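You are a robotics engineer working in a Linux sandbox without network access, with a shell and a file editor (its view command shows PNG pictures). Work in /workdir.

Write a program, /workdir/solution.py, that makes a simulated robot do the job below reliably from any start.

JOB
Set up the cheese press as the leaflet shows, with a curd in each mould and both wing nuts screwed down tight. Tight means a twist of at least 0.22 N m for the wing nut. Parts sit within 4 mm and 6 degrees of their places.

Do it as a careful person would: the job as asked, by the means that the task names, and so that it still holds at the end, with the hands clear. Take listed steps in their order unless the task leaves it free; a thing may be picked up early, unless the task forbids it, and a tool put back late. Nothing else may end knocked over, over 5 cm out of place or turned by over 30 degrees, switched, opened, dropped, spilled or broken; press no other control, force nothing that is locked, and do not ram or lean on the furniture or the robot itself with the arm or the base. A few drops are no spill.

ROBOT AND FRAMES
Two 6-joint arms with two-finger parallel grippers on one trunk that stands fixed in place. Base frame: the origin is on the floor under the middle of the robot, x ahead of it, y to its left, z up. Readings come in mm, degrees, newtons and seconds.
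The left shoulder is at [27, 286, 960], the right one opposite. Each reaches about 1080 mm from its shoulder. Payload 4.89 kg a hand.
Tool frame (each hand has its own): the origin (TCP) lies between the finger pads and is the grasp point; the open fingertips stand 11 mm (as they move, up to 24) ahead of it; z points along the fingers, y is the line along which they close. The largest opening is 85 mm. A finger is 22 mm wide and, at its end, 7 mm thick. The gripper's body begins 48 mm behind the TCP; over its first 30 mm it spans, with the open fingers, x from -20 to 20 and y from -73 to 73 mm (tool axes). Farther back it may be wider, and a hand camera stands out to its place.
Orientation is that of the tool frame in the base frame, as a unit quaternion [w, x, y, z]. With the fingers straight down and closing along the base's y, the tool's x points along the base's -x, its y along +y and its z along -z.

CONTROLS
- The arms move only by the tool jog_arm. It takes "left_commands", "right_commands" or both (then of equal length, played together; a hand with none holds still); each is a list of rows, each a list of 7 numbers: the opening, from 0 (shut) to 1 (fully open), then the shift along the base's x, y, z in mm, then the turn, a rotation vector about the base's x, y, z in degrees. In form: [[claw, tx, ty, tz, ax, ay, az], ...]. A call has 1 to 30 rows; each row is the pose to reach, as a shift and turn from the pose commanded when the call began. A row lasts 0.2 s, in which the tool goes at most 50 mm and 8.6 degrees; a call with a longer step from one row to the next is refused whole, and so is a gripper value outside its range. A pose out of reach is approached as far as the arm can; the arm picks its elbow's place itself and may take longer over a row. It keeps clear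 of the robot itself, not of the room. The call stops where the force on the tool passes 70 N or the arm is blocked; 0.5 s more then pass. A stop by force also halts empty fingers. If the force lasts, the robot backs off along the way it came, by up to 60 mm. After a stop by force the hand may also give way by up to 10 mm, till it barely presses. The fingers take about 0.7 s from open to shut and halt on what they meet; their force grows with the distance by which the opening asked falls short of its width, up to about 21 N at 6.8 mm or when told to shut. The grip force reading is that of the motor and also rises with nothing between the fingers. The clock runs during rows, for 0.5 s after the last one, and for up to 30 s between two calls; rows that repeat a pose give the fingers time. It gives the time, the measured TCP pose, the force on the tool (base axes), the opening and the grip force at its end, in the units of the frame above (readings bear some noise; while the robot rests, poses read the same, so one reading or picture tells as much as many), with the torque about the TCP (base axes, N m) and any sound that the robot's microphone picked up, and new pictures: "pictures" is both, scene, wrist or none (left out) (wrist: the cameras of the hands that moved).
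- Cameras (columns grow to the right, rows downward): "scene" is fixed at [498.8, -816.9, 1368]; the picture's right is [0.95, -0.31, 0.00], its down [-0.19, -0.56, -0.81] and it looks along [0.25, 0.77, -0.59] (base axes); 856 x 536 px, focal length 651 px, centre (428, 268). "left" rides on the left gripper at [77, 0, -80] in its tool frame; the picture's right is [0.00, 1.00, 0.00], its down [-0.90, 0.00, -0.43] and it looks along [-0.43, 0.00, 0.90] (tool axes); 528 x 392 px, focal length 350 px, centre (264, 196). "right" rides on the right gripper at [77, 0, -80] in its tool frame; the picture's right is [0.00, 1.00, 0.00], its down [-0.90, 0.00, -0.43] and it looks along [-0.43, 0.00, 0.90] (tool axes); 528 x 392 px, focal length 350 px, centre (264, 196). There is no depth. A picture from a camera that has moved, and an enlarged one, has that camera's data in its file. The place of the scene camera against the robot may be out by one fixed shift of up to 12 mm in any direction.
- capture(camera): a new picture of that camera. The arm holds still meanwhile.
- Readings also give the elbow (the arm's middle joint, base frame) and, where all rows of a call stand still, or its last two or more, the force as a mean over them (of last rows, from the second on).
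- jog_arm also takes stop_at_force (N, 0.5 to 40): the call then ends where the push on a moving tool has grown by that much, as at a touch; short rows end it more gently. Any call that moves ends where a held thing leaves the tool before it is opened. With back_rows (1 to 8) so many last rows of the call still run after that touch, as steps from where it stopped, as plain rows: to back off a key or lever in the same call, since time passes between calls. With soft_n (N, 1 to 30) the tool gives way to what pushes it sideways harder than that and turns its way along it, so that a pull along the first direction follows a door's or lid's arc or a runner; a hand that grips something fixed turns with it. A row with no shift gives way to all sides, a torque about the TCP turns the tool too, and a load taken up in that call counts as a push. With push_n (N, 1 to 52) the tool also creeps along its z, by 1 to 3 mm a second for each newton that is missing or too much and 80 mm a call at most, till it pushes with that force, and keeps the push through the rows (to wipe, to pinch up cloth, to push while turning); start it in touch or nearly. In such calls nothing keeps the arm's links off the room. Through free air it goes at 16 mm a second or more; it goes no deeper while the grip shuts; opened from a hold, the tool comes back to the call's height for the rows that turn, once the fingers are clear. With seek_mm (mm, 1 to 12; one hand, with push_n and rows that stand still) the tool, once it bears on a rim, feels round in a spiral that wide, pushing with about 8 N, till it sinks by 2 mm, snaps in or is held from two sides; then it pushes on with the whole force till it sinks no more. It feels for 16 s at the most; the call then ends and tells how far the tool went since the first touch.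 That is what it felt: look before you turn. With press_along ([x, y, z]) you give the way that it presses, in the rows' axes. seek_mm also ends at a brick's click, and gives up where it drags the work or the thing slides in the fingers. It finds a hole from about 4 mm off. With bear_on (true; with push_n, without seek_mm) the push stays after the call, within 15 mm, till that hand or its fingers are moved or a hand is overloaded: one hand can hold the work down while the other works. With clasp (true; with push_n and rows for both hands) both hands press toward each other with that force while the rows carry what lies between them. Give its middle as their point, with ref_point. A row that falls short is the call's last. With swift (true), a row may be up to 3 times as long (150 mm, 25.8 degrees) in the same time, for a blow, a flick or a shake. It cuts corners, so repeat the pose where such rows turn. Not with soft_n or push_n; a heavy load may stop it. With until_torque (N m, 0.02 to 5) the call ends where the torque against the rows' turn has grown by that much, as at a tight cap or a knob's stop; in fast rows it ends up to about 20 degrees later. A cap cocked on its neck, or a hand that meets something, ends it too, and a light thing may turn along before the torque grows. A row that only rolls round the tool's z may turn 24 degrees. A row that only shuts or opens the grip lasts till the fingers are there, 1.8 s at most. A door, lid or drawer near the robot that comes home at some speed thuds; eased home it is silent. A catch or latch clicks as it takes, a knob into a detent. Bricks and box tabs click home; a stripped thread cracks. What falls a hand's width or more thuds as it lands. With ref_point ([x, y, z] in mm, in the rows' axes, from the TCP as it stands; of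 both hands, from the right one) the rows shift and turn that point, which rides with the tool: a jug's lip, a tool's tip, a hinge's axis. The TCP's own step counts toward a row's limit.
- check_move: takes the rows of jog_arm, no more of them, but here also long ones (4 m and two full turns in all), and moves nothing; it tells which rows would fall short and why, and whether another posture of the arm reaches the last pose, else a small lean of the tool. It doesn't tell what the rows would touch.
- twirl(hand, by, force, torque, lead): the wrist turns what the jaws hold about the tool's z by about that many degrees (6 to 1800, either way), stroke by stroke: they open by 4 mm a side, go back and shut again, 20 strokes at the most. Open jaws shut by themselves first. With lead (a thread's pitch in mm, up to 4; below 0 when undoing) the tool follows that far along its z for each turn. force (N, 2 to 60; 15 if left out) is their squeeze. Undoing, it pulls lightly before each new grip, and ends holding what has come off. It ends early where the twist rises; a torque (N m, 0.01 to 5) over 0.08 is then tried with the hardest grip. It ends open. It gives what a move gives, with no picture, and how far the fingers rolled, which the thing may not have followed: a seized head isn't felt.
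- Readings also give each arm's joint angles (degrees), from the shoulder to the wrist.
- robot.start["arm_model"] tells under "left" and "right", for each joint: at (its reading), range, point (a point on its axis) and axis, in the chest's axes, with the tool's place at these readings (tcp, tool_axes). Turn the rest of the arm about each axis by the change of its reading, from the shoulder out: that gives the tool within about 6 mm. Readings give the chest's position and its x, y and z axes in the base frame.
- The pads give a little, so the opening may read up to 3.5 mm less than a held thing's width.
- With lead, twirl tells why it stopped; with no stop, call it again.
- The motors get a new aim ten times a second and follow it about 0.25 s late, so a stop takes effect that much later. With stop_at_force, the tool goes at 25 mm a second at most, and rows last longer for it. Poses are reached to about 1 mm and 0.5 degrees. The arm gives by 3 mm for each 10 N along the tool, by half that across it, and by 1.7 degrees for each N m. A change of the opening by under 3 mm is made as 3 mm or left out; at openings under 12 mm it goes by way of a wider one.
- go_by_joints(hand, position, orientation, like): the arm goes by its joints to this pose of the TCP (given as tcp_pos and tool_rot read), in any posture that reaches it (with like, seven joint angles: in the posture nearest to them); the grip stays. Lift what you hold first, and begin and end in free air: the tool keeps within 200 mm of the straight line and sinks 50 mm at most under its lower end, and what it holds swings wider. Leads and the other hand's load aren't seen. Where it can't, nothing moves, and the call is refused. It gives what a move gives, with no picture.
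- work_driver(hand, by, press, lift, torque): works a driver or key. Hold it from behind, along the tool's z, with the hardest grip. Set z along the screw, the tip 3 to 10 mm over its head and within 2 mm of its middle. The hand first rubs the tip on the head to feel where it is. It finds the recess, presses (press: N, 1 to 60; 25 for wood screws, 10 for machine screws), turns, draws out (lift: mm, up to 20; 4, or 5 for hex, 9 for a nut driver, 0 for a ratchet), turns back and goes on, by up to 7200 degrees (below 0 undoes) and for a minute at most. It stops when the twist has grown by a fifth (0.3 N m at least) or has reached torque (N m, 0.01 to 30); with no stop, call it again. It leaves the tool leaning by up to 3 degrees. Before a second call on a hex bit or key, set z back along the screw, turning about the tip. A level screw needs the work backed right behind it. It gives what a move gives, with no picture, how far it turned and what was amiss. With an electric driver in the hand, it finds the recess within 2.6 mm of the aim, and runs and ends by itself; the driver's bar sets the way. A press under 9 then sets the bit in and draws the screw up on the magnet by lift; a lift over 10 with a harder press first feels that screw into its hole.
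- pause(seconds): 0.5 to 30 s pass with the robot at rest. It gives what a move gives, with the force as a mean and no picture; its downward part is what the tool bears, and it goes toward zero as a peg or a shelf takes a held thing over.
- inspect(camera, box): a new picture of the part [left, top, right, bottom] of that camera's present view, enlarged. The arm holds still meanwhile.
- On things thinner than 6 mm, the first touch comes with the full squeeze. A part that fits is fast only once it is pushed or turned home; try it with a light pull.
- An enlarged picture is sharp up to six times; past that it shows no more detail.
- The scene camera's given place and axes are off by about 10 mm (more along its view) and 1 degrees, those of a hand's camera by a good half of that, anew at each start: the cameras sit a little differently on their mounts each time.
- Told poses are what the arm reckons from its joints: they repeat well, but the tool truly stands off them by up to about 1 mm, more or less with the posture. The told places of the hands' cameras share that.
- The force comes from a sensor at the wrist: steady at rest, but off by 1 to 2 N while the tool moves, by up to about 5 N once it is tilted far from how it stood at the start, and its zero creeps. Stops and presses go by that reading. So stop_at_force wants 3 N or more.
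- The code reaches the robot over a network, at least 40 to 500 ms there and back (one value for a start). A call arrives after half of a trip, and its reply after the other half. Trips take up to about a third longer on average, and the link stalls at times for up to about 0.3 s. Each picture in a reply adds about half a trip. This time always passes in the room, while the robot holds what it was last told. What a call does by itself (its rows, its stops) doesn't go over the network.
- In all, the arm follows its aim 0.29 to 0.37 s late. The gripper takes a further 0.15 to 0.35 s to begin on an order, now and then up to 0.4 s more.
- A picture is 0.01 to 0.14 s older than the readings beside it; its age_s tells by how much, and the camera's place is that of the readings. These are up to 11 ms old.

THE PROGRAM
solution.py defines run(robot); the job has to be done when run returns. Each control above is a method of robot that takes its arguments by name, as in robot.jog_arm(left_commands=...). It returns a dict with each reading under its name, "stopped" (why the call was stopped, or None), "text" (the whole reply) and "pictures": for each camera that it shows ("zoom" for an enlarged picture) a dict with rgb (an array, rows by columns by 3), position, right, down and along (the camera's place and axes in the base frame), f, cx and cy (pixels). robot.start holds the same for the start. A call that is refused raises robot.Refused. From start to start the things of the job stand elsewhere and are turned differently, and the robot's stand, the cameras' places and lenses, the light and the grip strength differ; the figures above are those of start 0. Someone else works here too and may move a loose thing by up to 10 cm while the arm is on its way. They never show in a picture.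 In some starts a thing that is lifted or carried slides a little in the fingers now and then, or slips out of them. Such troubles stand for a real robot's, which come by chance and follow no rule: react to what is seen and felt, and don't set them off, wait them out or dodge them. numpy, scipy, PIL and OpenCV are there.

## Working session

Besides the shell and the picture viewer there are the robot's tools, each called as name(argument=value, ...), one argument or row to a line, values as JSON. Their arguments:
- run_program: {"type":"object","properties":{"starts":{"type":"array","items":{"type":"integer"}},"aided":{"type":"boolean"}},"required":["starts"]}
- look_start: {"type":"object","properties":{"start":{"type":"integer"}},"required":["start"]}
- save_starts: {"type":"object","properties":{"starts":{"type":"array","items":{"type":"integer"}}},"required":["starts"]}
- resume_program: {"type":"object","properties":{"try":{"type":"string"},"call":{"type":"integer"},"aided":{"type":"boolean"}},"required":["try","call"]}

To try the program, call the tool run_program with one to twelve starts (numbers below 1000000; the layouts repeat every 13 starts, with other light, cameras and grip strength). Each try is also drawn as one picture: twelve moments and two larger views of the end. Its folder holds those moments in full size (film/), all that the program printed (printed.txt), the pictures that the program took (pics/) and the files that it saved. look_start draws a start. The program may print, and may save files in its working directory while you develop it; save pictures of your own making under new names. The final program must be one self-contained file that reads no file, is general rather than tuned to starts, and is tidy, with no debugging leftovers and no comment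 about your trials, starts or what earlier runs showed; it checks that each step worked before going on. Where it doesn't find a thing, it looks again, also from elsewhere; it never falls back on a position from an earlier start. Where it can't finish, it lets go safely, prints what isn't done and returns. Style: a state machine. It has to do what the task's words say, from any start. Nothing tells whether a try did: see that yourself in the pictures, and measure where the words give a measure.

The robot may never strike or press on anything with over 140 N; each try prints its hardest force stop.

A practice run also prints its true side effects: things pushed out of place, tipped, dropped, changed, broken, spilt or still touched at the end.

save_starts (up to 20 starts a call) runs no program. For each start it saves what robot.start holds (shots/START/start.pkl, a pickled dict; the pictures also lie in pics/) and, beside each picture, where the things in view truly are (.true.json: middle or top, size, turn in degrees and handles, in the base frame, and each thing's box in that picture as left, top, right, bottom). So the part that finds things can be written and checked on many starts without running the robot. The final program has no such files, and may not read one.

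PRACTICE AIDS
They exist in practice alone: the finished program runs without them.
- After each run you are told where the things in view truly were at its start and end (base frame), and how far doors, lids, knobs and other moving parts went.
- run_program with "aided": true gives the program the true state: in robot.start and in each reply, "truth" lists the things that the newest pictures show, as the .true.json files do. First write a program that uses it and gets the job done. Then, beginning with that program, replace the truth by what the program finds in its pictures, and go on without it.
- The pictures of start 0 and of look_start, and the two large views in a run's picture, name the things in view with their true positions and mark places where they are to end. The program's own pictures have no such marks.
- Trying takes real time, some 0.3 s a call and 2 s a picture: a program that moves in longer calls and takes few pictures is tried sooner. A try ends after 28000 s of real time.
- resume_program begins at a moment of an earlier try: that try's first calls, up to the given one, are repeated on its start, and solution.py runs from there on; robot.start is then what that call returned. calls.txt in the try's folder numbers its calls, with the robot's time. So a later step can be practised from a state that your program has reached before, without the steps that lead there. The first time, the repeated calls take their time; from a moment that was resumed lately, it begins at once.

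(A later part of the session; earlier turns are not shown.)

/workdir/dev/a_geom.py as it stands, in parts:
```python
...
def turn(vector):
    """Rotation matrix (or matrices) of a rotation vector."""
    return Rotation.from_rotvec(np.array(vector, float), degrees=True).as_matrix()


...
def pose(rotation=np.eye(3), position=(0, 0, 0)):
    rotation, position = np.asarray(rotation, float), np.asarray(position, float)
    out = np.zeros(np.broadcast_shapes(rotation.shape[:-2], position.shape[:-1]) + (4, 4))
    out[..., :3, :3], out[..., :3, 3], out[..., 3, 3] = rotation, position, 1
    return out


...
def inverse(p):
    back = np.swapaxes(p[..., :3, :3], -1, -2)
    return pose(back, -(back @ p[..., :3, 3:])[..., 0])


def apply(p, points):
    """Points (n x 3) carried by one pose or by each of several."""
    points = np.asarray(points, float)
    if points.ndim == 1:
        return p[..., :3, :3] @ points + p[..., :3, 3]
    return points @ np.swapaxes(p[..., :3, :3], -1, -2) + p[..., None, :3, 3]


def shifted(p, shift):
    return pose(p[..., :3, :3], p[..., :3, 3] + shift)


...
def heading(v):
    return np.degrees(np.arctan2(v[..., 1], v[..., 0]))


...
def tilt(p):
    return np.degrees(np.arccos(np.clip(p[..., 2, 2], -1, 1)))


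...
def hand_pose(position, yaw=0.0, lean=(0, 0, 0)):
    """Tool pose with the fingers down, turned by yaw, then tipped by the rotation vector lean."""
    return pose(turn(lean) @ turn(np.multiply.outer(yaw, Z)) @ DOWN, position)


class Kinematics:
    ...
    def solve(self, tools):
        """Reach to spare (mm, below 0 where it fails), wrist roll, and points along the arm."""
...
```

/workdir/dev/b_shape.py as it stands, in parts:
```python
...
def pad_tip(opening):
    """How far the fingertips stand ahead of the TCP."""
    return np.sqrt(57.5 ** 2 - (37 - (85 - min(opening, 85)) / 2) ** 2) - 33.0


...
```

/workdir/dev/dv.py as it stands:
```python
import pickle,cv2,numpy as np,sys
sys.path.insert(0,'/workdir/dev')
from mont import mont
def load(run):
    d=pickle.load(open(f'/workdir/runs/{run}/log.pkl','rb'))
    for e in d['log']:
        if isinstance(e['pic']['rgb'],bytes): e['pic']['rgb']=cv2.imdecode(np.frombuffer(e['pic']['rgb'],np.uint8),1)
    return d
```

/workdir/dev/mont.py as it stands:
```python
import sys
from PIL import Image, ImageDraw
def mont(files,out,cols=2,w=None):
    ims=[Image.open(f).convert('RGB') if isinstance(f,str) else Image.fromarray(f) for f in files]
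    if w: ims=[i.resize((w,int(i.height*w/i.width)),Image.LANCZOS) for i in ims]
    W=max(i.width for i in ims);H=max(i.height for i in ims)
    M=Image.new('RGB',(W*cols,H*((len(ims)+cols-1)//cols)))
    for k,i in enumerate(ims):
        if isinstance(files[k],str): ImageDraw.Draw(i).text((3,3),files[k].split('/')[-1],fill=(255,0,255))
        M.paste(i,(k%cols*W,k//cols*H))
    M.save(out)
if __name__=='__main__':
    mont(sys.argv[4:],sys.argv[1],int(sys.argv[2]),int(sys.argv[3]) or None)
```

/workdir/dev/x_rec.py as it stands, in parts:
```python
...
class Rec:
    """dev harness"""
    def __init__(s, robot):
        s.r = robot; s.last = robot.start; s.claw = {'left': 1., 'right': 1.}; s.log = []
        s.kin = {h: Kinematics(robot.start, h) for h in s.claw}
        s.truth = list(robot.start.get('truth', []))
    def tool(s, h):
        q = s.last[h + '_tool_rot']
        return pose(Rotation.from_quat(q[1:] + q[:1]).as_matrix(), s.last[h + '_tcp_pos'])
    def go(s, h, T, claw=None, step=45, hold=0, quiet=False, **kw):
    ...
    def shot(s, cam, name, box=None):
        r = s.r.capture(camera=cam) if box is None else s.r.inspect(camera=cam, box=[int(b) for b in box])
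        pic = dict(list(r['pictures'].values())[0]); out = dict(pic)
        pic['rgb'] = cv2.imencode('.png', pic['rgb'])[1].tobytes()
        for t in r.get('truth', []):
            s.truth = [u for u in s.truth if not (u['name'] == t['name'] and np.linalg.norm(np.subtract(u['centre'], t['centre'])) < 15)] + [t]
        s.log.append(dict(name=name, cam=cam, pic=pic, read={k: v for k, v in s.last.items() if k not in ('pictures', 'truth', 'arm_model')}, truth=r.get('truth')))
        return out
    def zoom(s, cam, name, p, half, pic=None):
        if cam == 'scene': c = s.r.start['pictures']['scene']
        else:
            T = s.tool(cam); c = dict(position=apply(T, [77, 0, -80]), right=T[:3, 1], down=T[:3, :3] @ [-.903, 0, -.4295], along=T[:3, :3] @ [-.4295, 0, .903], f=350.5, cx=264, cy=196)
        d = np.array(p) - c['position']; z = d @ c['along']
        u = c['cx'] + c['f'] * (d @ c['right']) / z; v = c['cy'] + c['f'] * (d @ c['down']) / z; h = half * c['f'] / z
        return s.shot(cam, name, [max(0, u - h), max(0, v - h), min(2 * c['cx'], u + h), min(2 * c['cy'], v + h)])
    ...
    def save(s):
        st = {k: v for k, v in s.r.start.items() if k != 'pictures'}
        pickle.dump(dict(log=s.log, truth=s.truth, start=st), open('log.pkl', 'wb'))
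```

```bash
cd /workdir/dev; cat x_id.py; cat x_id_old.py; cat t4.py; cat ../solution.py | tail -40; ls ../runs ../start0/pics; cat ../shots/0/pics/000_scene.true.json | head -c 2500
```

```text
from dv import load, mont
import pickle
def draw(view,shape,place,col=(255,0,255),im=None,scale=1,fingers=True):
    if im is None: im=cv2.resize(view.rgb,None,fx=scale,fy=scale,interpolation=cv2.INTER_CUBIC)
    for u in view.outline(shape,place,fingers=fingers)[1]: cv2.circle(im,tuple(np.round(((u+.5)*scale-.5)*16).astype(int)),16,col,-1,cv2.LINE_AA,4)
    return im
def views_of(d,cams,names):
    return [View(e['pic'],cams[e['cam']],e['read'][e['cam']+'_width']) for e in d['log'] if e['cam'] in cams and e['name'].startswith(names)]
np.set_printoptions(precision=2,suppress=True,linewidth=170)
from dv import load, mont
import pickle
def pad_tip(w): return 11+np.sqrt(57.5**2-(37-(85-min(w,85))/2)**2)-44.0
def finger_solids(w):
    t=pad_tip(w); out=[]
    for s in (-1,1):
        out+=[block((-11,11),(s*w/2,s*(w/2+8)),(t-38,t)),block((-9,9),(s*w/2,s*(w/2+14)),(t-38,t-6)),block((-14,14),(s*w/2,s*(w/2+32)),(t-62,t-38))]
    return out+[block((-20,20),(-70,70),(-105,-46))]
def base_shape(p):
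    s=Shape(6); H=p['H']
    s.slab(230,130,0,H)
    s.rectangle(p['fl'],p['fw'],H+p['fh']); s.rectangle(p['il'],p['iw'],H+p['fh'])
    s.rectangle(p['fl'],p['fw'],H); s.rectangle(p['il'],p['iw'],H)
    for k in (-1,1):
        s.solids+=[block((-p['fl']/2,p['fl']/2),(k*p['iw']/2,k*p['fw']/2),(H,H+p['fh'])),block((k*p['il']/2,k*p['fl']/2),(-p['fw']/2,p['fw']/2),(H,H+p['fh']))]
        x=k*p['px']
        s.ring(p['wr'],H+p['wh'],x); s.solids.append(rod(p['wr'],H,H+p['wh'],x))
        s.barrel(p['pr'],27,150,x); s.barrel(p['tr'],150,192,x); s.ring(p['er'],p['top'],x)
    return s
def draw(view,shape,place,col=(255,0,255),im=None,scale=1,fingers=True):
    if im is None: im=cv2.resize(view.rgb,None,fx=scale,fy=scale,interpolation=cv2.INTER_CUBIC)
    for u in view.outline(shape,place,fingers=fingers)[1]: cv2.circle(im,tuple(np.round(((u+.5)*scale-.5)*16).astype(int)),16,col,-1,cv2.LINE_AA,4)
    return im
def views_of(d,cams,names):
    return [View(e['pic'],cams[e['cam']],e['read'][e['cam']+'_width']) for e in d['log'] if e['cam'] in cams and e['name'].startswith(names)]
def joint(make,params,free,groups,reaches,cams_free=True,slack=FLAT,fingers=True):
    """groups: list of [place, views]; fits shape params, places and cameras together"""
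    cams=list({id(v.camera):v.camera for g in groups for v in g[1]}.values()) if cams_free else []
    n=len(free)+6*len(groups)+6*len(cams); guess=[g[0] for g in groups]
    for reach in reaches:
        shape=make(params); var=[make({**params,k:params[k]+1e-3}) for k in free]
        R=[];O=[];W=[];Wi=[]
        for gi,(place,views) in enumerate(groups):
            for v in views:
                m=v.measure(shape,place,reach,fingers=fingers)
                if not m: continue
                r=np.zeros((len(m[2]),n)); o=len(free)+6*gi
                r[:,o:o+6]=motion_rows(m[0],m[1],place[:3,3])
                if cams_free:
                    o=len(free)+6*len(groups)+6*cams.index(v.camera)
                    r[:,o:o+6]=-motion_rows(m[0],m[1],v.eye)@np.kron(np.eye(2),v.place[:3,:3])
                if free:
                    from scipy.spatial import cKDTree
                    eye=apply(inverse(place),v.eye); loc=apply(inverse(place),m[0])
                    for k,sv in enumerate(var):
                        pts=sv.outline(eye)[0]; dd,ii=cKDTree(pts).query(loc)
                        dl=np.where(dd[:,None]<3e-3,(pts[ii]-loc)/1e-3,0)
                        r[:,k]=np.sum((dl@place[:3,:3].T)*m[1],1)
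                R.append(r);O.append(m[2]);W.append(m[3]/(0.3+m[5]+.3*reach)**2);Wi.append(np.full(len(m[2]),m[4]))
        sig=np.r_[[3.]*len(free),np.tile(slack,len(groups)),np.tile([5,5,5,.6,.6,.6],len(cams))]
        stray=np.concatenate([np.zeros(len(free))]+[np.r_[g[0][:3,3]-q[:3,3],turn_vector(g[0][:3,:3]@q[:3,:3].T)] for g,q in zip(groups,guess)]+[np.r_[c.fix[:3,3],turn_vector(c.fix[:3,:3])] for c in cams])
        R=np.vstack(R);O=np.concatenate(O);W=np.concatenate(W)
        st,inf=robust_step(R,O,W,np.concatenate(Wi),np.diag(1/sig**2),-stray/sig**2)
        for k,name in enumerate(free): params[name]+=st[k]
        for gi,g in enumerate(groups): g[0]=nudge(g[0],st[len(free)+6*gi:][:6],g[0][:3,3])
        for ci,c in enumerate(cams):
            s6=st[len(free)+6*len(groups)+6*ci:][:6]; c.fix=c.fix@pose(turn(s6[3:]),s6[:3])
    res=O-R@st
    return np.median(np.abs(res)),np.mean(np.abs(res)<.6)
def base_shape(p):
    s=Shape(6); H=p['H']
    s.slab(p['L'],p['W'],p['Hb'],p['Hs'])
    s.rectangle(p['fl'],p['fw'],p['fh']); s.rectangle(p['il'],p['iw'],p['fh'])
    for k in (-1,1):
        x=k*p['px']
        s.ring(p['wr'],p['wh'],x); s.solids.append(rod(p['wr'],H,p['wh'],x))
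        s.barrel(p['pr'],32,145,x); s.barrel(p['tr'],152,190,x); s.ring(p['er'],p['top'],x)
    return s
def finger_shape(p,w=85.2):
    f=Shape(1.5)
    for k in(-1,1):
        y=w/2
        f.line((p['xs'],k*(y+p['y1']),-24),(p['xs'],k*(y+p['y1']),6))
        f.line((p['xs'],k*(y+p['y2']),-24),(p['xs'],k*(y+p['y2']),2))
        f.line((p['xs'],k*(y+2),p['zb']),(p['xs'],k*(y+6.5),p['zb']))
        f.line((6,k*(y+p['y0']),p['zt']),(-6,k*(y+p['y0']),p['zt']))
        f.line((p['xf'],k*(y+p['y0']),5),(p['xf'],k*(y+p['y0']),-20))
        f.line((p['xc'],k*(y+1),9),(p['xc'],k*(y+6.5),9))
    return f
def joint2(makes,params,free,groups,reaches,cams_free=True):
    """groups: [make index, place or None (tool), views, slack, weight]"""
    from scipy.spatial import cKDTree
    cams=list({id(v.camera):v.camera for g in groups for v in g[2]}.values()) if cams_free else []
    n=len(free)+6*len(groups)+6*len(cams); guess=[g[1] for g in groups]
    for reach in reaches:
        shapes=[m(params) for m in makes]; var=[[m({**params,k:params[k]+1e-3}) for k in free] for m in makes]
        R=[];O=[];W=[];Wi=[];I=[]
        for gi,(mi,pl,views,slack,wt) in enumerate(groups):
            for v in views:
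                place=v.tool if pl is None else pl
                m=v.measure(shapes[mi],place,reach*(.5 if pl is None else 1),fingers=pl is not None)
                v.cache={}
                if not m: continue
                r=np.zeros((len(m[2]),n),np.float32); o=len(free)+6*gi
                if pl is not None: r[:,o:o+6]=motion_rows(m[0],m[1],place[:3,3])
                if cams_free:
                    o=len(free)+6*len(groups)+6*cams.index(v.camera)
                    r[:,o:o+6]=-motion_rows(m[0],m[1],v.eye)@np.kron(np.eye(2),v.place[:3,:3])
                eye=apply(inverse(place),v.eye); loc=apply(inverse(place),m[0])
                for k,sv in enumerate(var[mi]):
                    if np.array_equal(sv.points,shapes[mi].points) and [b[:2] for b in sv.barrels]==[b[:2] for b in shapes[mi].barrels]: continue
                    pts=sv.outline(eye)[0]; dd,ii=cKDTree(pts).query(loc)
                    dl=np.where(dd[:,None]<3e-3,(pts[ii]-loc)/1e-3,0)
                    r[:,k]=np.sum((dl@place[:3,:3].T)*m[1],1)
                R.append(r);O.append(m[2]);W.append(wt*m[3]/(0.3+m[5]+.3*reach)**2);Wi.append(np.full(len(m[2]),m[4]));I.append(np.full(len(m[2]),gi))
        sig=np.concatenate([[1.]*len(free)]+[g[3] for g in groups]+[np.tile([6,6,6,.6,.6,.6],len(cams))])
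        stray=np.concatenate([np.zeros(len(free))]+[np.zeros(6) if q is None else np.r_[g[1][:3,3]-q[:3,3],turn_vector(g[1][:3,:3]@q[:3,:3].T)] for g,q in zip(groups,guess)]+[np.r_[c.fix[:3,3],turn_vector(c.fix[:3,:3])] for c in cams])
        R=np.vstack(R);O=np.concatenate(O);W=np.concatenate(W);I=np.concatenate(I)
        st,inf=robust_step(R,O,W,np.concatenate(Wi),np.diag(1/sig**2),-stray/sig**2)
        for k,name in enumerate(free): params[name]+=st[k]
        for gi,g in enumerate(groups):
            if g[1] is not None: g[1]=nudge(g[1],st[len(free)+6*gi:][:6],g[1][:3,3])
        for ci,c in enumerate(cams):
            s6=st[len(free)+6*len(groups)+6*ci:][:6]; c.fix=c.fix@pose(turn(s6[3:]),s6[:3])
    res=O-R@st
    return np.array([np.median(np.abs(res[I==gi])) for gi in range(len(groups))])
exec(''.join(open('/workdir/dev/'+f).read() for f in('a_geom.py','b_shape.py','d_view.py','x_id.py')))
cal=pickle.load(open('cal2.pkl','rb'))
S={'cheese mould':mould_shape(),'fresh curd':curd_shape(),'press follower':follower_shape(),'press spring':spring_shape(),'wooden press bar':bar_shape(36,14),'red top bar':bar_shape(26,12),'whey pan':pan_shape(),'cheese press base':base_shape(),'wing nut':nut_shape()}
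data={}
for s in cal:
    d=load('006_start%d'%s); cams={h:Camera() for h in('left','right')}
    for h in cams: cams[h].fix=cal[s][h]
    vs=views_of(d,cams,('survey',))
    for h in cams:
        V=[v for v in vs if v.camera is cams[h]]
        px=np.concatenate([v.rgb[:250].reshape(-1,3)[::7] for v in V]).astype(float)
        blue=np.median(px[(px[:,2]>1.25*px[:,0])&(px[:,2]>50)],0); wood=np.median(px[(px[:,0]>1.5*px[:,2])&(px[:,0]>150)],0)
        print(s,h,blue,wood,[int(np.median(v.rgb[...,2][v.rgb[...,2]>1.3*v.rgb[...,0]])) for v in V])
        gain=np.sqrt(np.array([64,88,120.])/blue*np.array([205,160,100.])/wood); gain/=gain.mean()
        data.setdefault('blue',[]).append(px[(px[:,2]>1.15*px[:,0])][::200]*gain)
        for v in V:
            u=v.project(np.array([[x,y,730] for x in (820,860,900,940) for y in(470,500,-480,-500)]))[0]; u=u[v.inside(u)&(u[:,1]<250)].round().astype(int)
            data.setdefault('table',[]).append(v.rgb[u[:,1],u[:,0]]*gain)
        for t in d['truth']:
            if t['name'] not in S or (t['tilt']>3 and 'nut' not in t['name']): continue
            T=flat_pose(*t['centre'][:2],t['foot_top_z'][0],t['yaw'])
            if 'nut' in t['name']: T=pose(turn([0,0,t['yaw']])@turn([90,0,0]),t['centre'])@pose(position=(0,0,-12))
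            sh=S[t['name']]
            for v in V:
                p=apply(T,sh.skin); ok=np.sum((sh.skin_facing@T[:3,:3].T)*unit(v.eye-p),1)>.25
                u=v.project(p)[0]; ok&=v.inside(u)&~hidden(p,v.eye,v.gripper,2); u=u[ok].round().astype(int)
                data.setdefault(t['name'],[]).append(cv2.GaussianBlur(v.rgb,(0,0),.8)[u[:,1],u[:,0]]*gain)
im=np.full((700,1400,3),255,np.uint8)
cols=[(0,0,255),(120,120,120),(0,160,0),(255,0,0),(0,200,200),(255,0,255),(255,160,0),(0,0,0),(120,0,160),(130,80,0),(0,255,0)]
for i,(k,v) in enumerate(data.items()):
    v=np.concatenate(v)+8; v=v[np.random.permutation(len(v))[:700]]; a=np.log(v[:,0]/v[:,1]); b=np.log(v[:,1]/v[:,2]); g=v.mean(1)
    print(k,len(v),np.percentile(a,[5,50,95]),np.percentile(b,[5,50,95]),np.percentile(g,[5,50,95]))
    for x,y,z in zip(a,b,g): cv2.circle(im,(int(250+x*400),int(530-y*350)),1,cols[i],-1); cv2.circle(im,(int(800+z*2.2),int(530-y*350)),1,cols[i],-1)
    cv2.putText(im,k,(5,15+i*15),0,.45,cols[i])
mont([im],'/tmp/m.png',1)
    def save(s):
        st = {k: v for k, v in s.r.start.items() if k != 'pictures'}
        pickle.dump(dict(log=s.log, truth=s.truth, start=st), open('log.pkl', 'wb'))
def run(robot):
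    a=Rec(robot)
    park={'left':hand_pose([420,430,1080]),'right':hand_pose([420,-430,1080])}
    a.go('right',park['right'],quiet=True)
    def views(h,c,name,half,yaws,dist,lean=(0,0,0)):
        for yaw in yaws:
            T=a.look(h,c,yaw,dist,lean)
            if a.kin[h].spare(T)>5:
                a.go(h,T,quiet=True,hold=1); a.zoom(h,name,c,half)
    a.go('left',hand_pose([780,260,1000]),quiet=True)
    views('left',[900,202,750],'pan',70,(-80,-40,0),240)
    a.go('left',hand_pose([700,260,1030]),quiet=True)
    views('left',[821,0,790],'base',150,(-90,-45,0,40),330)
    a.go('left',park['left'],quiet=True)
    h='right'
    a.go(h,hand_pose([640,-300,1000]),quiet=True)
    views(h,[670,-272,751],'nut',26,(-90,0,90),200)
    views(h,[684,-348,751],'nut',26,(-60,30),200,[0,25,0])
    views(h,[762,-293,757],'spring',22,(-60,30),200,[0,-20,0])
    views(h,[812,-362,765],'whole',26,(-60,30),200)
    views(h,[892,-362,763],'rhole',26,(-60,30),200)
    views(h,[967,-324,740],'spring',22,(0,),220)
    a.go(h,hand_pose([700,-200,1030]),quiet=True)
    views(h,[821,0,790],'base',150,(90,45,0,-40),330)
    views(h,[731,-6,915],'post',35,(0,),220,[0,-30,0])
    a.go(h,hand_pose([731,-6,990],-87),claw=.4)
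    a.go(h,hand_pose([731,-6,922],-87),step=20)
    a.go(h,hand_pose([731,-6,922],-87),claw=0)
    a.go(h,hand_pose([731,-6,992],-87),step=10)
    a.zoom('scene','lift',[821,0,880],150)
    a.go(h,hand_pose([790,-125,992],0),step=5)
    a.zoom('scene','lift',[821,0,880],150)
    a.go(h,hand_pose([790,-125,935],0),step=10)
    a.go(h,hand_pose([790,-125,915],0),step=2,stop_at_force=6)
    a.go(h,a.tool(h),claw=.4)
    a.go(h,hand_pose([790,-125,1000],0))
    a.save()
../runs:
002_start0
003_start7
004_start7
005_start1
005_start2
005_start3
005_start4
006_start0
006_start10
006_start11
006_start12
006_start5
006_start6
006_start7
006_start8
006_start9
007_start8

../start0/pics:
000_left.json
000_left.png
000_right.json
000_right.png
000_scene.json
000_scene.png
{"time_s": 0.0, "things": [{"name": "cheese press base", "centre": [823.0, -83.0, 839.0], "size": [230.0, 130.0, 194.0], "yaw": -164.0, "tilt": 0, "foot_top_z": [742.0, 936.0], "box": [406, 157, 576, 337]}, {"name": "whey pan", "centre": [896.0, 125.0, 750.0], "size": [126.0, 59.0, 16.0], "yaw": -88.0, "tilt": 0, "foot_top_z": [742.0, 758.0], "box": [457, 186, 515, 232]}, {"name": "cheese mould", "centre": [696.0, 168.0, 771.0], "size": [51.0, 51.0, 58.0], "yaw": 144.0, "tilt": 0, "foot_top_z": [742.0, 800.0], "box": [355, 183, 386, 226]}, {"name": "fresh curd", "centre": [703.0, 61.0, 766.0], "size": [42.0, 42.0, 48.0], "yaw": 173.0, "tilt": 0, "foot_top_z": [742.0, 790.0], "box": [377, 220, 403, 256]}, {"name": "press follower", "centre": [780.0, 248.0, 761.0], "size": [43.0, 43.0, 38.0], "yaw": 16.0, "tilt": 0, "foot_top_z": [742.0, 780.0], "box": [393, 170, 416, 195]}, {"name": "press spring", "centre": [702.0, -288.0, 757.0], "size": [20.0, 19.0, 30.0], "yaw": 72.0, "tilt": 0, "foot_top_z": [742.0, 772.0], "box":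 [455, 378, 471, 406]}, {"name": "cheese mould", "centre": [806.0, 131.0, 771.0], "size": [51.0, 51.0, 58.0], "yaw": 131.0, "tilt": 0, "foot_top_z": [742.0, 800.0], "box": [422, 183, 451, 226]}, {"name": "fresh curd", "centre": [710.0, 252.0, 766.0], "size": [42.0, 42.0, 48.0], "yaw": 100.0, "tilt": 0, "foot_top_z": [742.0, 790.0], "box": [356, 168, 379, 187]}, {"name": "press follower", "centre": [906.0, 273.0, 761.0], "size": [43.0, 43.0, 38.0], "yaw": 161.0, "tilt": 0, "foot_top_z": [742.0, 780.0], "box": [451, 155, 472, 179]}, {"name": "press spring", "centre": [950.0, -280.0, 757.0], "size": [20.0, 19.0, 30.0], "yaw": 129.0, "tilt": 0, "foot_top_z": [742.0, 772.0], "box": [625, 332, 643, 358]}, {"name": "wooden press bar", "centre": [826.0, -352.0, 758.0], "size": [216.0, 36.0, 14.0], "yaw": -88.0, "tilt": 0, "foot_top_z": [751.0, 765.0], "box": [524, 340, 643, 485]}, {"name": "red top bar", "centre": [906.0, -349.0, 757.0], "size": [216.0, 26.0, 12.0], "yaw": -88.0, "tilt": 0, "foot_top_z": [751.0, 763.0], "box": [579, 329, 700, 462]}, {"name": "wing nut", "centre": [690.0, -407.0, 751.0], "size": [42.0, 19.0, 24.0], "yaw": 97.0, "tilt": 90, "foot_top_z": [742.0, 761.0], "box": [476, 456, 509, 488]}, {"name": "wing nut", "centre": [753.0, -380.0, 751.0], "size": [42.0, 19.0, 24.0], "yaw": -142.0, "tilt": 90, "foot_top_z": [742.0, 761.0], "box": [515, 425, 545, 454]}, {"name": "blue work board", "centre": [798.0, -98.0, 740.0], "size": [7
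```

View /workdir/start0/pics/000_scene.png

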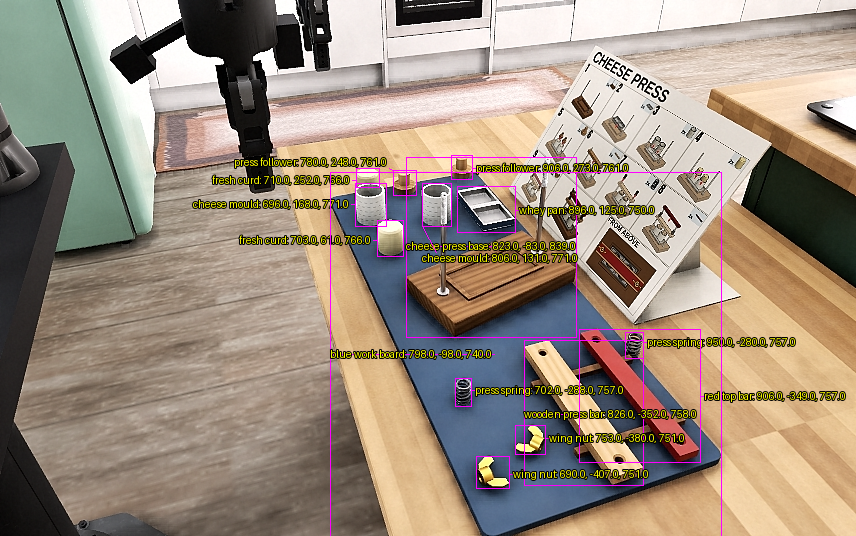

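```bash
cd /workdir/dev; cat > t5.py <<'E'
import json,glob,numpy as np,cv2
from mont import mont
ims=[];L={}
col={'cheese press base':(120,70,20),'whey pan':(150,150,150),'cheese mould':(0,0,0),'fresh curd':(200,180,0),'press follower':(255,120,0),'press spring':(0,150,0),'wooden press bar':(200,160,100),'red top bar':(255,0,0),'wing nut':(255,0,255),'blue work board':(0,0,255)}
for s in range(13):
    T={}
    for f in glob.glob(f'../shots/{s}/pics/*.true.json'):
        for t in json.load(open(f))['things']: T[(t['name'],tuple(t['centre']))]=t
    L[s]=list(T.values())
    im=np.full((310,500,3),255,np.uint8); P=lambda x,y:(int(250-y/2),int(300-(x-560)/2))
    for t in T.values():
        c=col.get(t['name'],(100,100,100)); x,y,_=t['centre']; a=np.radians(t['yaw']); u=np.array([np.cos(a),np.sin(a)]);v=np.array([-u[1],u[0]])
        l,w=t['size'][:2]
        if t['tilt']>60: w=t['size'][2]
        if abs(l-w)<2 and t['tilt']<60: cv2.circle(im,P(x,y),int(l/4),c,1,cv2.LINE_AA)
        else: cv2.polylines(im,[np.array([P(*(np.array([x,y])+i*u*l/2+j*v*w/2)) for i,j in((1,1),(1,-1),(-1,-1),(-1,1))])],True,c,1,cv2.LINE_AA)
        if t['tilt']>3 and 'nut' not in t['name']: cv2.putText(im,str(t['tilt']),P(x-4,y+14),0,.35,c)
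    for sy in(420,-420): cv2.circle(im,P(60,sy),int(880/2),(200,255,200),1)
    cv2.putText(im,str(s),(5,20),0,.6,(0,0,0)); ims.append(im)
import pickle; pickle.dump(L,open('layouts.pkl','wb'))
mont(ims,'/tmp/m.png',3)
for t in L[7]: print(t['name'],t['centre'],t['yaw'],t['tilt'])
E
python t5.py
```

```text
cheese press base [850.0, -13.0, 839.0] -90.0 0
whey pan [868.0, 401.0, 738.0] -173.0 0
cheese mould [841.0, 159.0, 771.0] -102.0 0
fresh curd [776.0, 153.0, 766.0] -90.0 0
press follower [732.0, 82.0, 761.0] -70.0 0
press spring [997.0, -162.0, 757.0] -19.0 0
cheese mould [852.0, 288.0, 771.0] 154.0 0
fresh curd [654.0, 188.0, 751.0] 90.0 90
press follower [934.0, 236.0, 761.0] -114.0 0
press spring [780.0, -169.0, 757.0] 123.0 0
wooden press bar [869.0, -268.0, 758.0] -90.0 0
red top bar [949.0, -268.0, 757.0] -90.0 0
wing nut [726.0, -197.0, 751.0] 117.0 90
wing nut [721.0, -304.0, 751.0] -108.0 90
blue work board [850.0, -13.0, 740.0] -90.0 0
```

View /tmp/m.png

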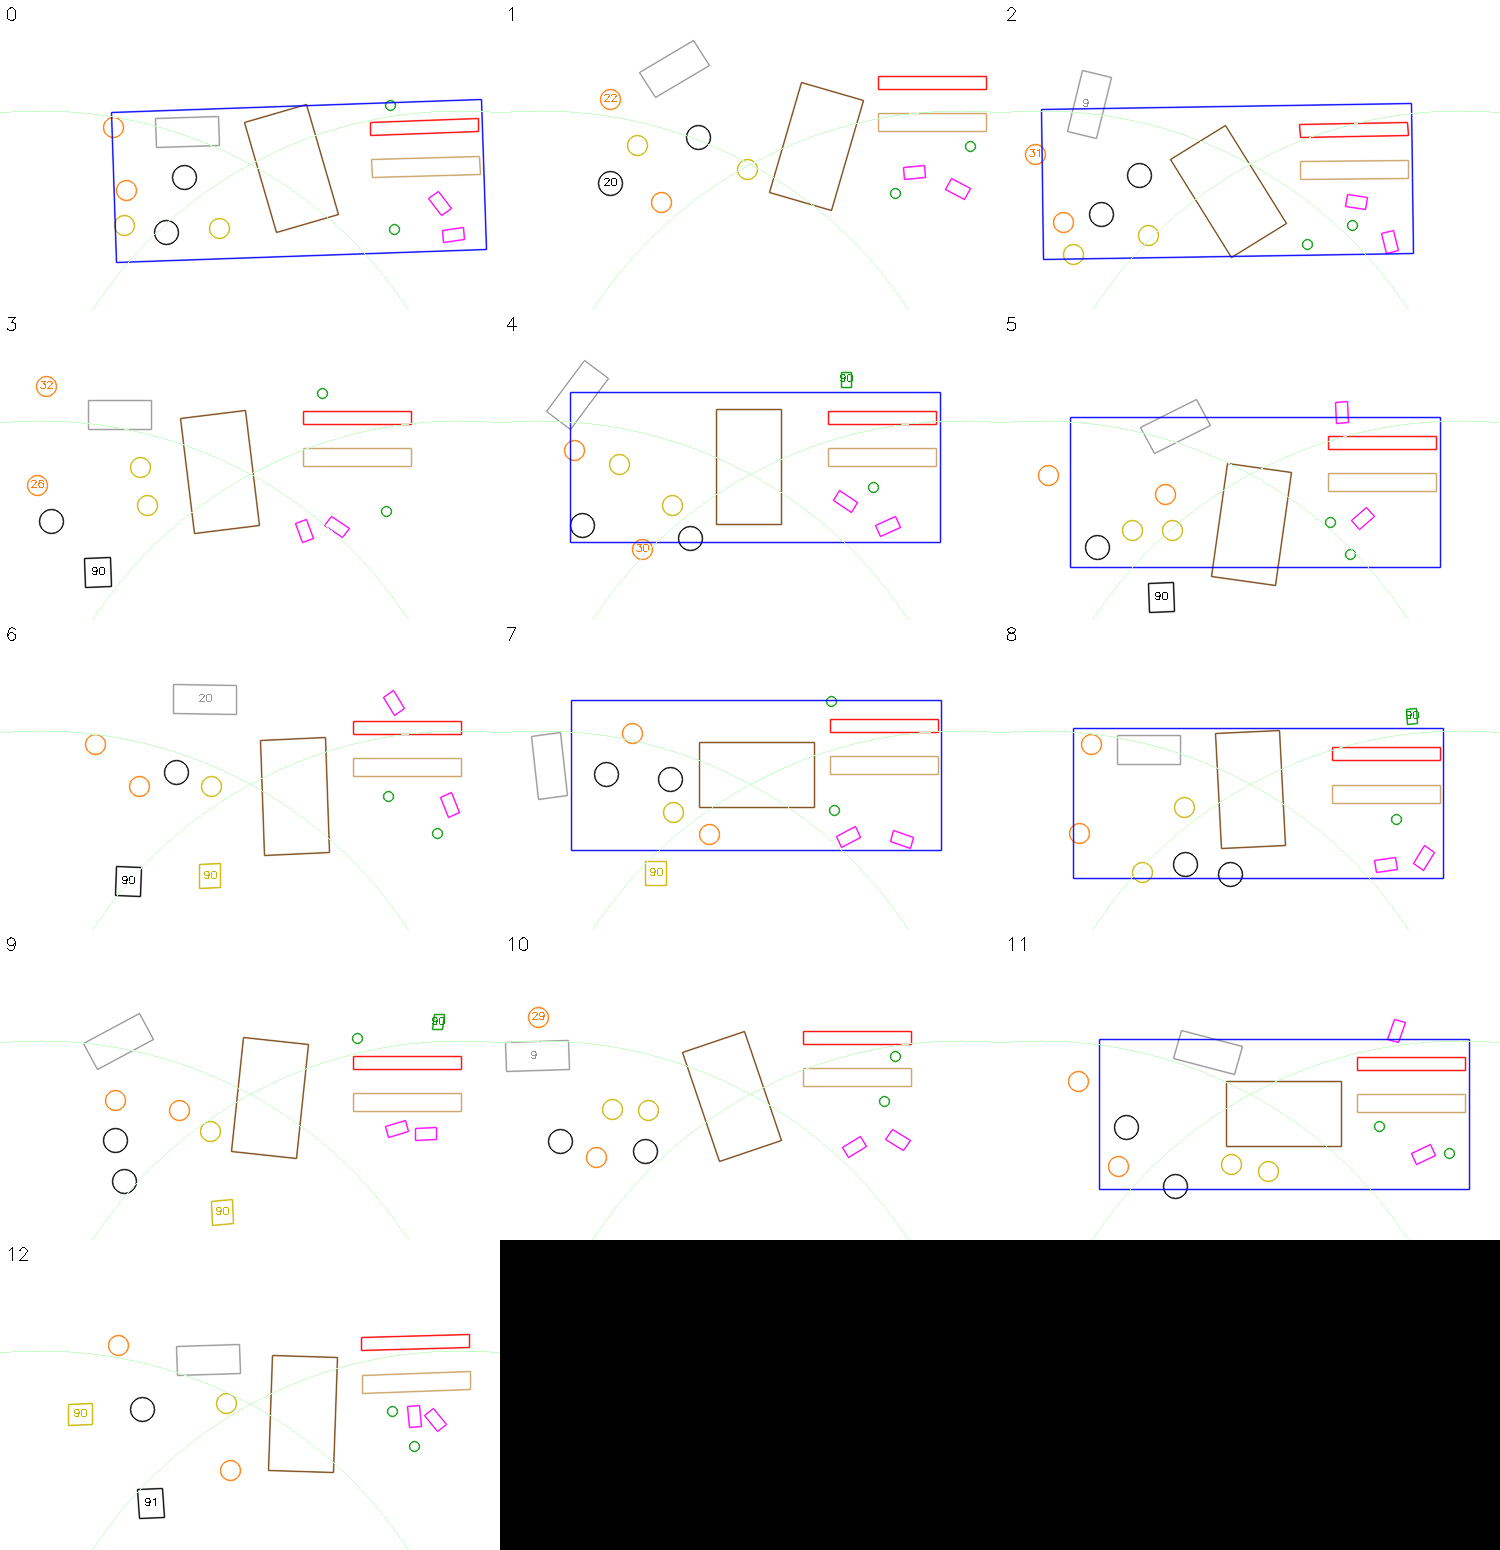

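```bash
cd /workdir/dev; python - <<'E'
import pickle
s=pickle.load(open('../shots/7/start.pkl','rb'))
print(s['arm_model']['right']['range'],s['arm_model']['right']['at'])
E
cat > p1.py <<'E'

def run(robot):
    a=Rec(robot); h='right'
    a.go('left',hand_pose([420,430,1080]),quiet=True)
    def nut_near(p):
        return min((t for t in a.truth if 'nut' in t['name']),key=lambda t:np.linalg.norm(np.subtract(t['centre'],p)))
    a.shot('scene','s')
    t=nut_near([726,-197,751]); print(t)
    N=pose(turn([0,0,t['yaw']])@turn([90,0,0]),t['centre'])@pose(position=(0,0,-12))
    ax=N[:3,2]; al=20
    T=hand_pose(apply(N,[0,0,17]),heading(-ax),al*np.cross(Z,ax))
    tip=pad_tip(40)
    T[:3,3]-=T[:3,2]*(tip-6); T[2,3]=743.5+tip*np.cos(np.radians(al))+11*np.sin(np.radians(al))
    print(T,a.kin[h].solve(T)[:2])
    a.go(h,shifted(T,[0,0,150]),claw=56/85)
    a.go(h,shifted(T,[0,0,30]))
    a.go(h,T,step=4,stop_at_force=5); a.zoom(h,'pre',t['centre'],45)
    a.go(h,T,claw=0); a.zoom(h,'grip',t['centre'],45)
    G=inverse(a.tool(h))@N
    a.go(h,shifted(T,[0,0,70]),step=15); a.zoom(h,'lifted',apply(a.tool(h)@G,[0,0,12]),45)
    # stand up: hand leans 50 deg, camera high
    P=hand_pose([790,-240,800],180,[0,-50,0]); N2=P@G
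    print(N2,tilt(N2),a.kin[h].solve(P))
    low=N2[2,3]-9.4*np.sin(np.radians(tilt(N2)))
    a.go(h,shifted(P,[0,0,40])); a.go(h,shifted(P,[0,0,750-low]),step=10)
    a.go(h,shifted(P,[0,0,738-low]),step=1.5,stop_at_force=3); a.zoom('scene','stand',N2[:3,3]-[0,0,20],150)
    a.go(h,a.tool(h),claw=56/85); a.zoom(h,'released',apply(a.tool(h)@G,[0,0,12]),45)
    a.go(h,shifted(a.tool(h),[-30,0,60]))
    a.go(h,hand_pose([790,-240,860]));a.zoom(h,'standing',[N2[0,3],N2[1,3],754],45)
    t=nut_near([790,-240,751]); print(t)
    a.save()
E
cat a_geom.py b_shape.py d_view.py x_rec.py p1.py > ../solution.py
```

```text
[[-170.0, 170.0], [-95.0, 112.0], [0.0, 0.0], [2.0, 164.0], [-66.0, 273.0], [-170.0, 170.0], [-175.0, 175.0]] [-4.56, 25.04, 0.0, 79.82, 104.86, 90.02, -4.57]
```

run_program(
  starts=[7],
  aided=true,
)

```text
start 7: the program ran to its end; ended at 45 s after 23 calls; force stops 0; side effects: none; picture: runs/008_start7/film.png
truly, at the start (base frame, mm): cheese press base middle [850.0, -13.0, 839.0], turned -90.0 degrees; whey pan middle [868.0, 401.0, 738.0], turned -173.0 degrees; cheese mould middle [841.0, 159.0, 771.0], turned -102.0 degrees; fresh curd middle [776.0, 153.0, 766.0], turned -90.0 degrees; press follower middle [732.0, 82.0, 761.0], turned -70.0 degrees; press spring middle [997.0, -162.0, 757.0], turned -19.0 degrees; cheese mould middle [852.0, 288.0, 771.0], turned 154.0 degrees; fresh curd middle [654.0, 188.0, 751.0], turned 90.0 degrees; press follower middle [934.0, 236.0, 761.0], turned -114.0 degrees; press spring middle [780.0, -169.0, 757.0], turned 123.0 degrees; wooden press bar middle [869.0, -268.0, 758.0], turned -90.0 degrees; red top bar middle [949.0, -268.0, 757.0], turned -90.0 degrees; wing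 nut middle [726.0, -197.0, 751.0], turned 117.0 degrees; wing nut middle [721.0, -304.0, 751.0], turned -108.0 degrees; blue work board middle [850.0, -13.0, 740.0], turned -90.0 degrees
truly, at the end (base frame, mm): cheese press base middle [850.0, -13.0, 839.0], turned -90.0 degrees; whey pan middle [868.0, 401.0, 738.0], turned -173.0 degrees; cheese mould middle [841.0, 159.0, 771.0], turned -102.0 degrees; fresh curd middle [776.0, 153.0, 766.0], turned -90.0 degrees; press follower middle [732.0, 82.0, 761.0], turned -70.0 degrees; press spring middle [997.0, -162.0, 757.0], turned -19.0 degrees; cheese mould middle [852.0, 288.0, 771.0], turned 154.0 degrees; fresh curd middle [654.0, 188.0, 751.0], turned 90.0 degrees; press follower middle [934.0, 236.0, 761.0], turned -114.0 degrees; press spring middle [780.0, -169.0, 757.0], turned 123.0 degrees; wooden press bar middle [869.0, -268.0, 758.0], turned -90.0 degrees; red top bar middle [949.0, -268.0, 757.0], turned -90.0 degrees; wing nut middle [797.0, -236.0, 754.0], turned 89.0 degrees; wing nut middle [720.0, -307.0, 751.0], turned -107.0 degrees; blue work board middle [850.0, -13.0, 740.0], turned -90.0 degrees; cheese press leaflet middle [1136.0, 49.0, 863.0], turned -91.0 degrees
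0. ] F [-0.9, -0.2, 1.2] T [0.0, -0.16, 0.01] w 56.4 0.0 None []
right t 11.9 at [ 735.9 -192.1  768.4] err [ 0.4  0.  -0.1] [ 0.1  0.2 -0. ] F [-1.2, -0.5, 1.5] T [0.09, -0.22, -0.02] w 56.1 0.0 None []
right t 14.0 at [ 735.2 -192.5  769. ] err [-0.3 -0.4  0.5] [-0.2 -0.5 -0. ] F [-0.8, -0.3, 1.1] T [0.06, -0.15, -0.04] w 41.9 35.9 None []
right t 16.1 at [ 735.8 -192.3  838.1] err [ 0.3 -0.2 -0.4] [ 0.1  0.3 -0.1] F [-0.8, -0.6, 0.5] T [0.08, -0.12, -0.02] w 41.9 36.1 None []
[[-6.66955364e-03 -9.37494040e-01  3.47937411e-01  7.99135574e+02]
 [ 9.99976416e-01 -6.82291932e-03  7.84480581e-04 -2.39727455e+02]
 [ 1.63850301e-03  3.47934437e-01  9.37517436e-01  7.72886863e+02]
 [ 0.00000000e+00  0.00000000e+00  0.00000000e+00  1.00000000e+00]] 20.361263776982995 (np.float64(-35.81409039213713), np.float64(-176.93803013071238), array([[ 604.54063694, -240.        ,  955.61888314],
       [ 572.47257195, -242.66868467,  917.40165149],
       [ 540.40450696, -245.33736934,  879.18441983],
       [ 545.96115593, -312.10845782,  879.18441983],
       [ 551.51780491, -378.87954629,  879.18441983],
       [ 509.63344525, -382.36513697,  967.71633346],
       [ 467.74908559, -385.85072766, 1056.24824709]]))
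right t 28.6 at [ 789.  -238.8  839.9] err [-1.   1.2 -0.1] [ 1.1  0.  -1.3] F [1.1, 2.0, -2.4] T [-0.21, -0.13, -0.17] w 41.9 36.0 None []
right t 30.6 at [ 789.6 -238.1  790.8] err [-0.4  1.9 10.4] [ 1.2  0.  -1.2] F [1.6, 2.1, -1.9] T [-0.19, -0.05, -0.17] w 41.9 35.7 None []
right t 34.7 at [ 789.8 -236.7  772.8] err [-0.2  3.3  4.4] [ 0.7  0.1 -1. ] F [1.4, 2.0, -1.2] T [-0.19, -0.17, -0.16] w 41.9 35.1 stopped in row 16 (right hand): the force on the tool changed by as much as was asked; the commanded pose now lies on the row's line, as far along as the tool got ["stopped in row 16 (right hand): the force on the tool changed by as much as was asked; the commanded pose now lies on the row's line, as far along as the tool got"]
right t 36.4 at [ 789.8 -236.7  772.8] err [0. 0. 0.] [0. 0. 0.] F [1.0, 2.1, -2.3] T [-0.19, -0.18, -0.18] w 56.4 0.1 None []
right t 37.8 at [ 759.9 -237.1  832.7] err [ 0.1 -0.4 -0.1] [-0.1  0.2 -0. ] F [1.6, 3.1, -2.1] T [-0.29, -0.12, -0.31] w 56.4 0.0 None []
right t 45.1 at [ 790.1 -239.8  859.8] err [ 0.1  0.2 -0.2] [ 0.5 -0.1 -0.2] F [-0.2, -0.2, 0.6] T [0.0, -0.01, 0.02] w 56.4 0.0 None []
{'name': 'wing nut', 'centre': [797.0, -236.0, 754.0], 'size': [42.0, 19.0, 24.0], 'yaw': 89.0, 'tilt': 0, 'foot_top_z': [742.0, 766.0]}
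```

```bash
cd /workdir/dev; python -c "
from dv import *
d=load('008_start7'); mont([e['pic']['rgb'] for e in d['log'][1:]],'/tmp/m.png',3,440)"; tail -5 ../runs/008_start7/calls.txt | cut -c1-150
```

```text
19 36.5 s inspect
20 37.8 s jog_arm
21 42.7 s jog_arm
22 45.1 s jog_arm
23 45.2 s inspect
```

View /tmp/m.png

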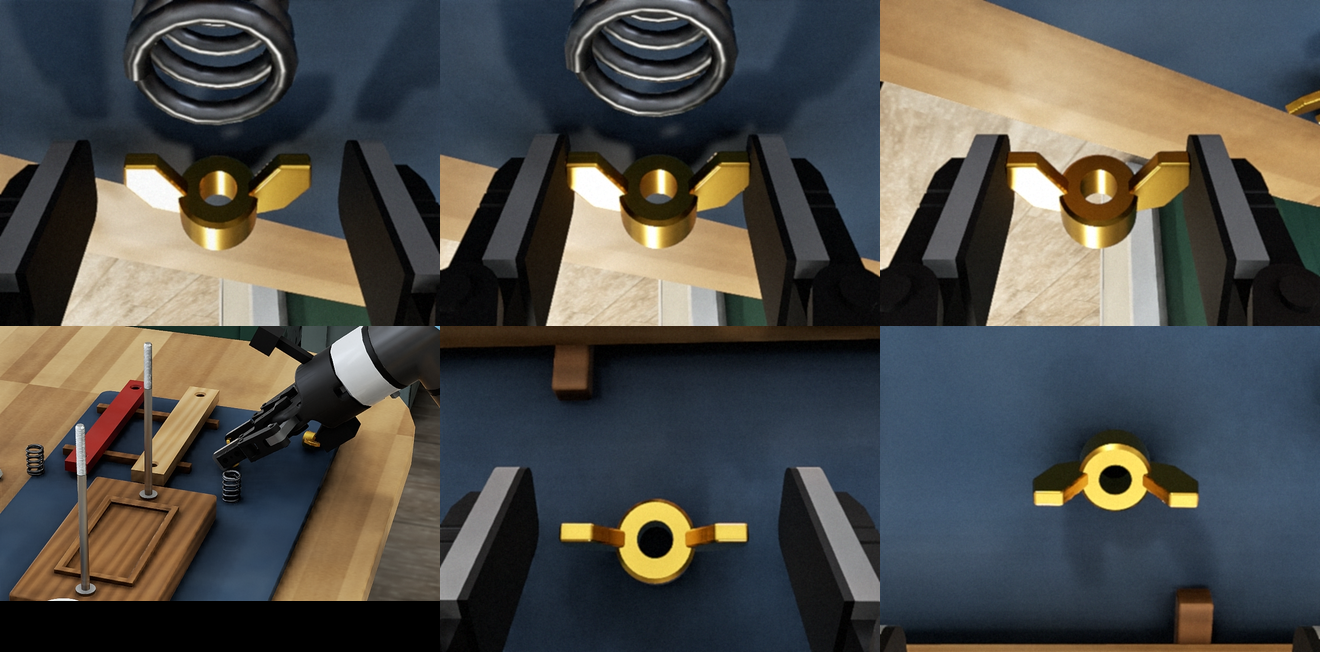

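```bash
cd /workdir/dev; cat > p1.py <<'E'

def run(robot):
    a=Rec(robot); h='right'; a.claw[h]=56/85
    def rep(tag):
        L=a.last; print(tag,L['t'],L[h+'_tcp_pos'],'j',L[h+'_joint angles'][-1],'F',L[h+'_ft_force'],'T',L[h+'_wrist_torque'],'w',L[h+'_width'],L['stopped'],[l[:200] for l in L['text'].split('\n') if not l.startswith(('left','right','t:','chest','stopped'))])
    T=hand_pose([797,-236,742+12+pad_tip(42)],-1)
    a.go(h,shifted(T,[0,0,30]),quiet=True); a.go(h,T,step=5,quiet=True); a.go(h,T,claw=0,quiet=True)
    a.go(h,shifted(T,[0,0,230]),quiet=True)
    d=T[2,3]-742
    P=hand_pose([850,-103,936+d+8],110)
    a.go(h,shifted(P,[0,0,20]),quiet=True); a.go(h,P,step=10); a.zoom(h,'hover',[850,-103,940],40)
    a.go(h,shifted(P,[0,0,-20]),step=1,stop_at_force=4); a.zoom(h,'touch',[850,-103,940],40)
    print('post top at tcp z',936+d)
    for k in range(4):
        a.last=robot.jog_arm(right_commands=[[0,0,0,0,0,0,-15*i] for i in range(1,13)],push_n=4,until_torque=.25); rep('turned')
        a.zoom(h,'t',[850,-103,940],40)
        a.last=robot.jog_arm(right_commands=[[54/85,0,0,0,0,0,0]]); rep('open')
        a.last=robot.jog_arm(right_commands=[[54/85,0,0,0,0,0,22.5*i] for i in range(1,9)]); 
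        if k==0: a.zoom(h,'o',[850,-103,940],40)
        a.last=robot.jog_arm(right_commands=[[0,0,0,0,0,0,0]]); rep('shut')
    a.save()
E
cat a_geom.py b_shape.py d_view.py x_rec.py p1.py > ../solution.py; sed -i 's/s.kin = {h: Kinematics(robot.start, h) for h in s.claw}/s.kin = {h: Kinematics(robot.start if "arm_model" in robot.start else pickle.load(open("\/workdir\/shots\/7\/start.pkl","rb")), h) for h in s.claw}/' x_rec.py;  cat a_geom.py b_shape.py d_view.py x_rec.py p1.py > ../solution.py
```

```text
(no output)
```

resume_program(
  try="008_start7",
  call=23,
  aided=true,
)

```text
start 7: the program ran to its end; ended at 104 s after 31 calls; force stops 0; side effects: cp nut0 is still touched; picture: runs/009_start7/film.png
truly, at the start (base frame, mm): cheese press base middle [850.0, -13.0, 839.0], turned -90.0 degrees; whey pan middle [868.0, 401.0, 738.0], turned -173.0 degrees; cheese mould middle [841.0, 159.0, 771.0], turned -102.0 degrees; fresh curd middle [776.0, 153.0, 766.0], turned -90.0 degrees; press follower middle [732.0, 82.0, 761.0], turned -70.0 degrees; press spring middle [997.0, -162.0, 757.0], turned -19.0 degrees; cheese mould middle [852.0, 288.0, 771.0], turned 154.0 degrees; fresh curd middle [654.0, 188.0, 751.0], turned 90.0 degrees; press follower middle [934.0, 236.0, 761.0], turned -114.0 degrees; press spring middle [780.0, -169.0, 757.0], turned 123.0 degrees; wooden press bar middle [869.0, -268.0, 758.0], turned -90.0 degrees; red top bar middle [949.0, -268.0, 757.0], turned -90.0 degrees; wing nut middle [726.0, -197.0, 751.0], turned 117.0 degrees; wing nut middle [721.0, -304.0, 751.0], turned -108.0 degrees; blue work board middle [850.0, -13.0, 740.0], turned -90.0 degrees
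truly, at the end (base frame, mm): cheese press base middle [850.0, -13.0, 839.0], turned -90.0 degrees; whey pan middle [868.0, 401.0, 738.0], turned -173.0 degrees; cheese mould middle [841.0, 159.0, 771.0], turned -102.0 degrees; fresh curd middle [776.0, 153.0, 766.0], turned -90.0 degrees; press follower middle [732.0, 82.0, 761.0], turned -70.0 degrees; press spring middle [997.0, -162.0, 757.0], turned -19.0 degrees; cheese mould middle [852.0, 289.0, 771.0], turned 154.0 degrees; fresh curd middle [654.0, 188.0, 751.0], turned 90.0 degrees; press follower middle [934.0, 236.0, 761.0], turned -114.0 degrees; press spring middle [780.0, -169.0, 757.0], turned 123.0 degrees; wooden press bar middle [869.0, -268.0, 758.0], turned -90.0 degrees; red top bar middle [949.0, -268.0, 757.0], turned -90.0 degrees; wing nut middle [849.0, -103.0, 933.0], turned -161.0 degrees; wing nut middle [720.0, -307.0, 751.0], turned -107.0 degrees; blue work board middle [850.0, -12.0, 740.0], turned -90.0 degrees; cheese press leaflet middle [1136.0, 49.0, 863.0], turned -91.0 degrees
right t 57.8 at [ 850.3 -103.4  978.5] err [ 0.3 -0.4  0.1] [0.1 0.2 0.1] F [-0.6, -0.3, 0.4] T [0.03, -0.1, 0.01] w 41.9 35.7 None []
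right t 63.9 at [ 850.1 -102.9  957.6] err [ 0.1  0.1 -0.8] [-0.1 -0.2  0.2] F [-0.6, -0.3, 0.2] T [0.02, -0.11, 0.02] w 41.9 35.8 None []
post top at tcp z 970.3714727996285
turned 67.4 [849.7, -103.4, 956.3] j 83.0 F [1.5, -2.1, 4.2] T [-0.07, 0.16, 0.04] w 41.9 None []
open 69.5 [849.7, -103.4, 956.4] j 83.2 F [-0.3, -0.1, 0.8] T [0.01, -0.07, 0.01] w 54.5 None []
shut 74.2 [849.7, -102.8, 955.5] j -97.1 F [-0.6, -0.3, 0.2] T [0.04, -0.12, -0.01] w 41.9 None []
turned 77.4 [849.4, -104.3, 954.5] j 82.8 F [-0.7, -2.1, 4.1] T [-0.01, -0.01, 0.03] w 41.9 None []
open 79.5 [849.4, -104.3, 954.6] j 82.8 F [-0.4, -0.1, 0.4] T [0.0, -0.05, 0.0] w 54.5 None []
shut 84.3 [849.6, -103.1, 953.4] j -97.4 F [-0.5, -0.2, 0.9] T [-0.01, -0.08, 0.01] w 41.9 None []
turned 87.5 [849.4, -104.4, 952.9] j 82.7 F [0.1, -3.0, 2.8] T [0.08, -0.04, 0.04] w 41.9 None []
open 89.2 [849.9, -102.9, 951.5] j 82.8 F [-0.2, -0.5, 0.8] T [0.08, -0.04, 0.0] w 54.5 None []
shut 93.9 [849.6, -102.9, 951.5] j -97.4 F [-0.3, -0.5, 0.9] T [0.05, -0.07, -0.01] w 41.9 None []
turned 97.1 [849.5, -103.8, 950.8] j 82.9 F [-2.5, -3.5, 4.2] T [0.09, -0.06, 0.02] w 41.9 None []
open 99.2 [849.5, -103.8, 950.8] j 83.1 F [-0.4, -0.3, 0.2] T [0.03, -0.05, -0.01] w 54.5 None []
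shut 103.7 [849.4, -103.1, 949.8] j -97.4 F [-0.2, 0.2, 2.9] T [-0.04, -0.07, 0.0] w 41.9 None []
```

```bash
cd /workdir/dev; python -c "
from dv import *
d=load('009_start7'); mont([e['pic']['rgb'] for e in d['log'][:6]],'/tmp/m.png',3,440)"; tail -22 ../runs/009_start7/calls.txt | head -12| cut -c1-150
```

```text
33 64.1 s inspect
34 67.4 s jog_arm
35 67.5 s inspect
36 69.5 s jog_arm
37 71.9 s jog_arm
38 72.0 s inspect
39 74.2 s jog_arm
40 77.4 s jog_arm
41 77.6 s inspect
42 79.5 s jog_arm
43 82.0 s jog_arm
44 84.3 s jog_arm
```

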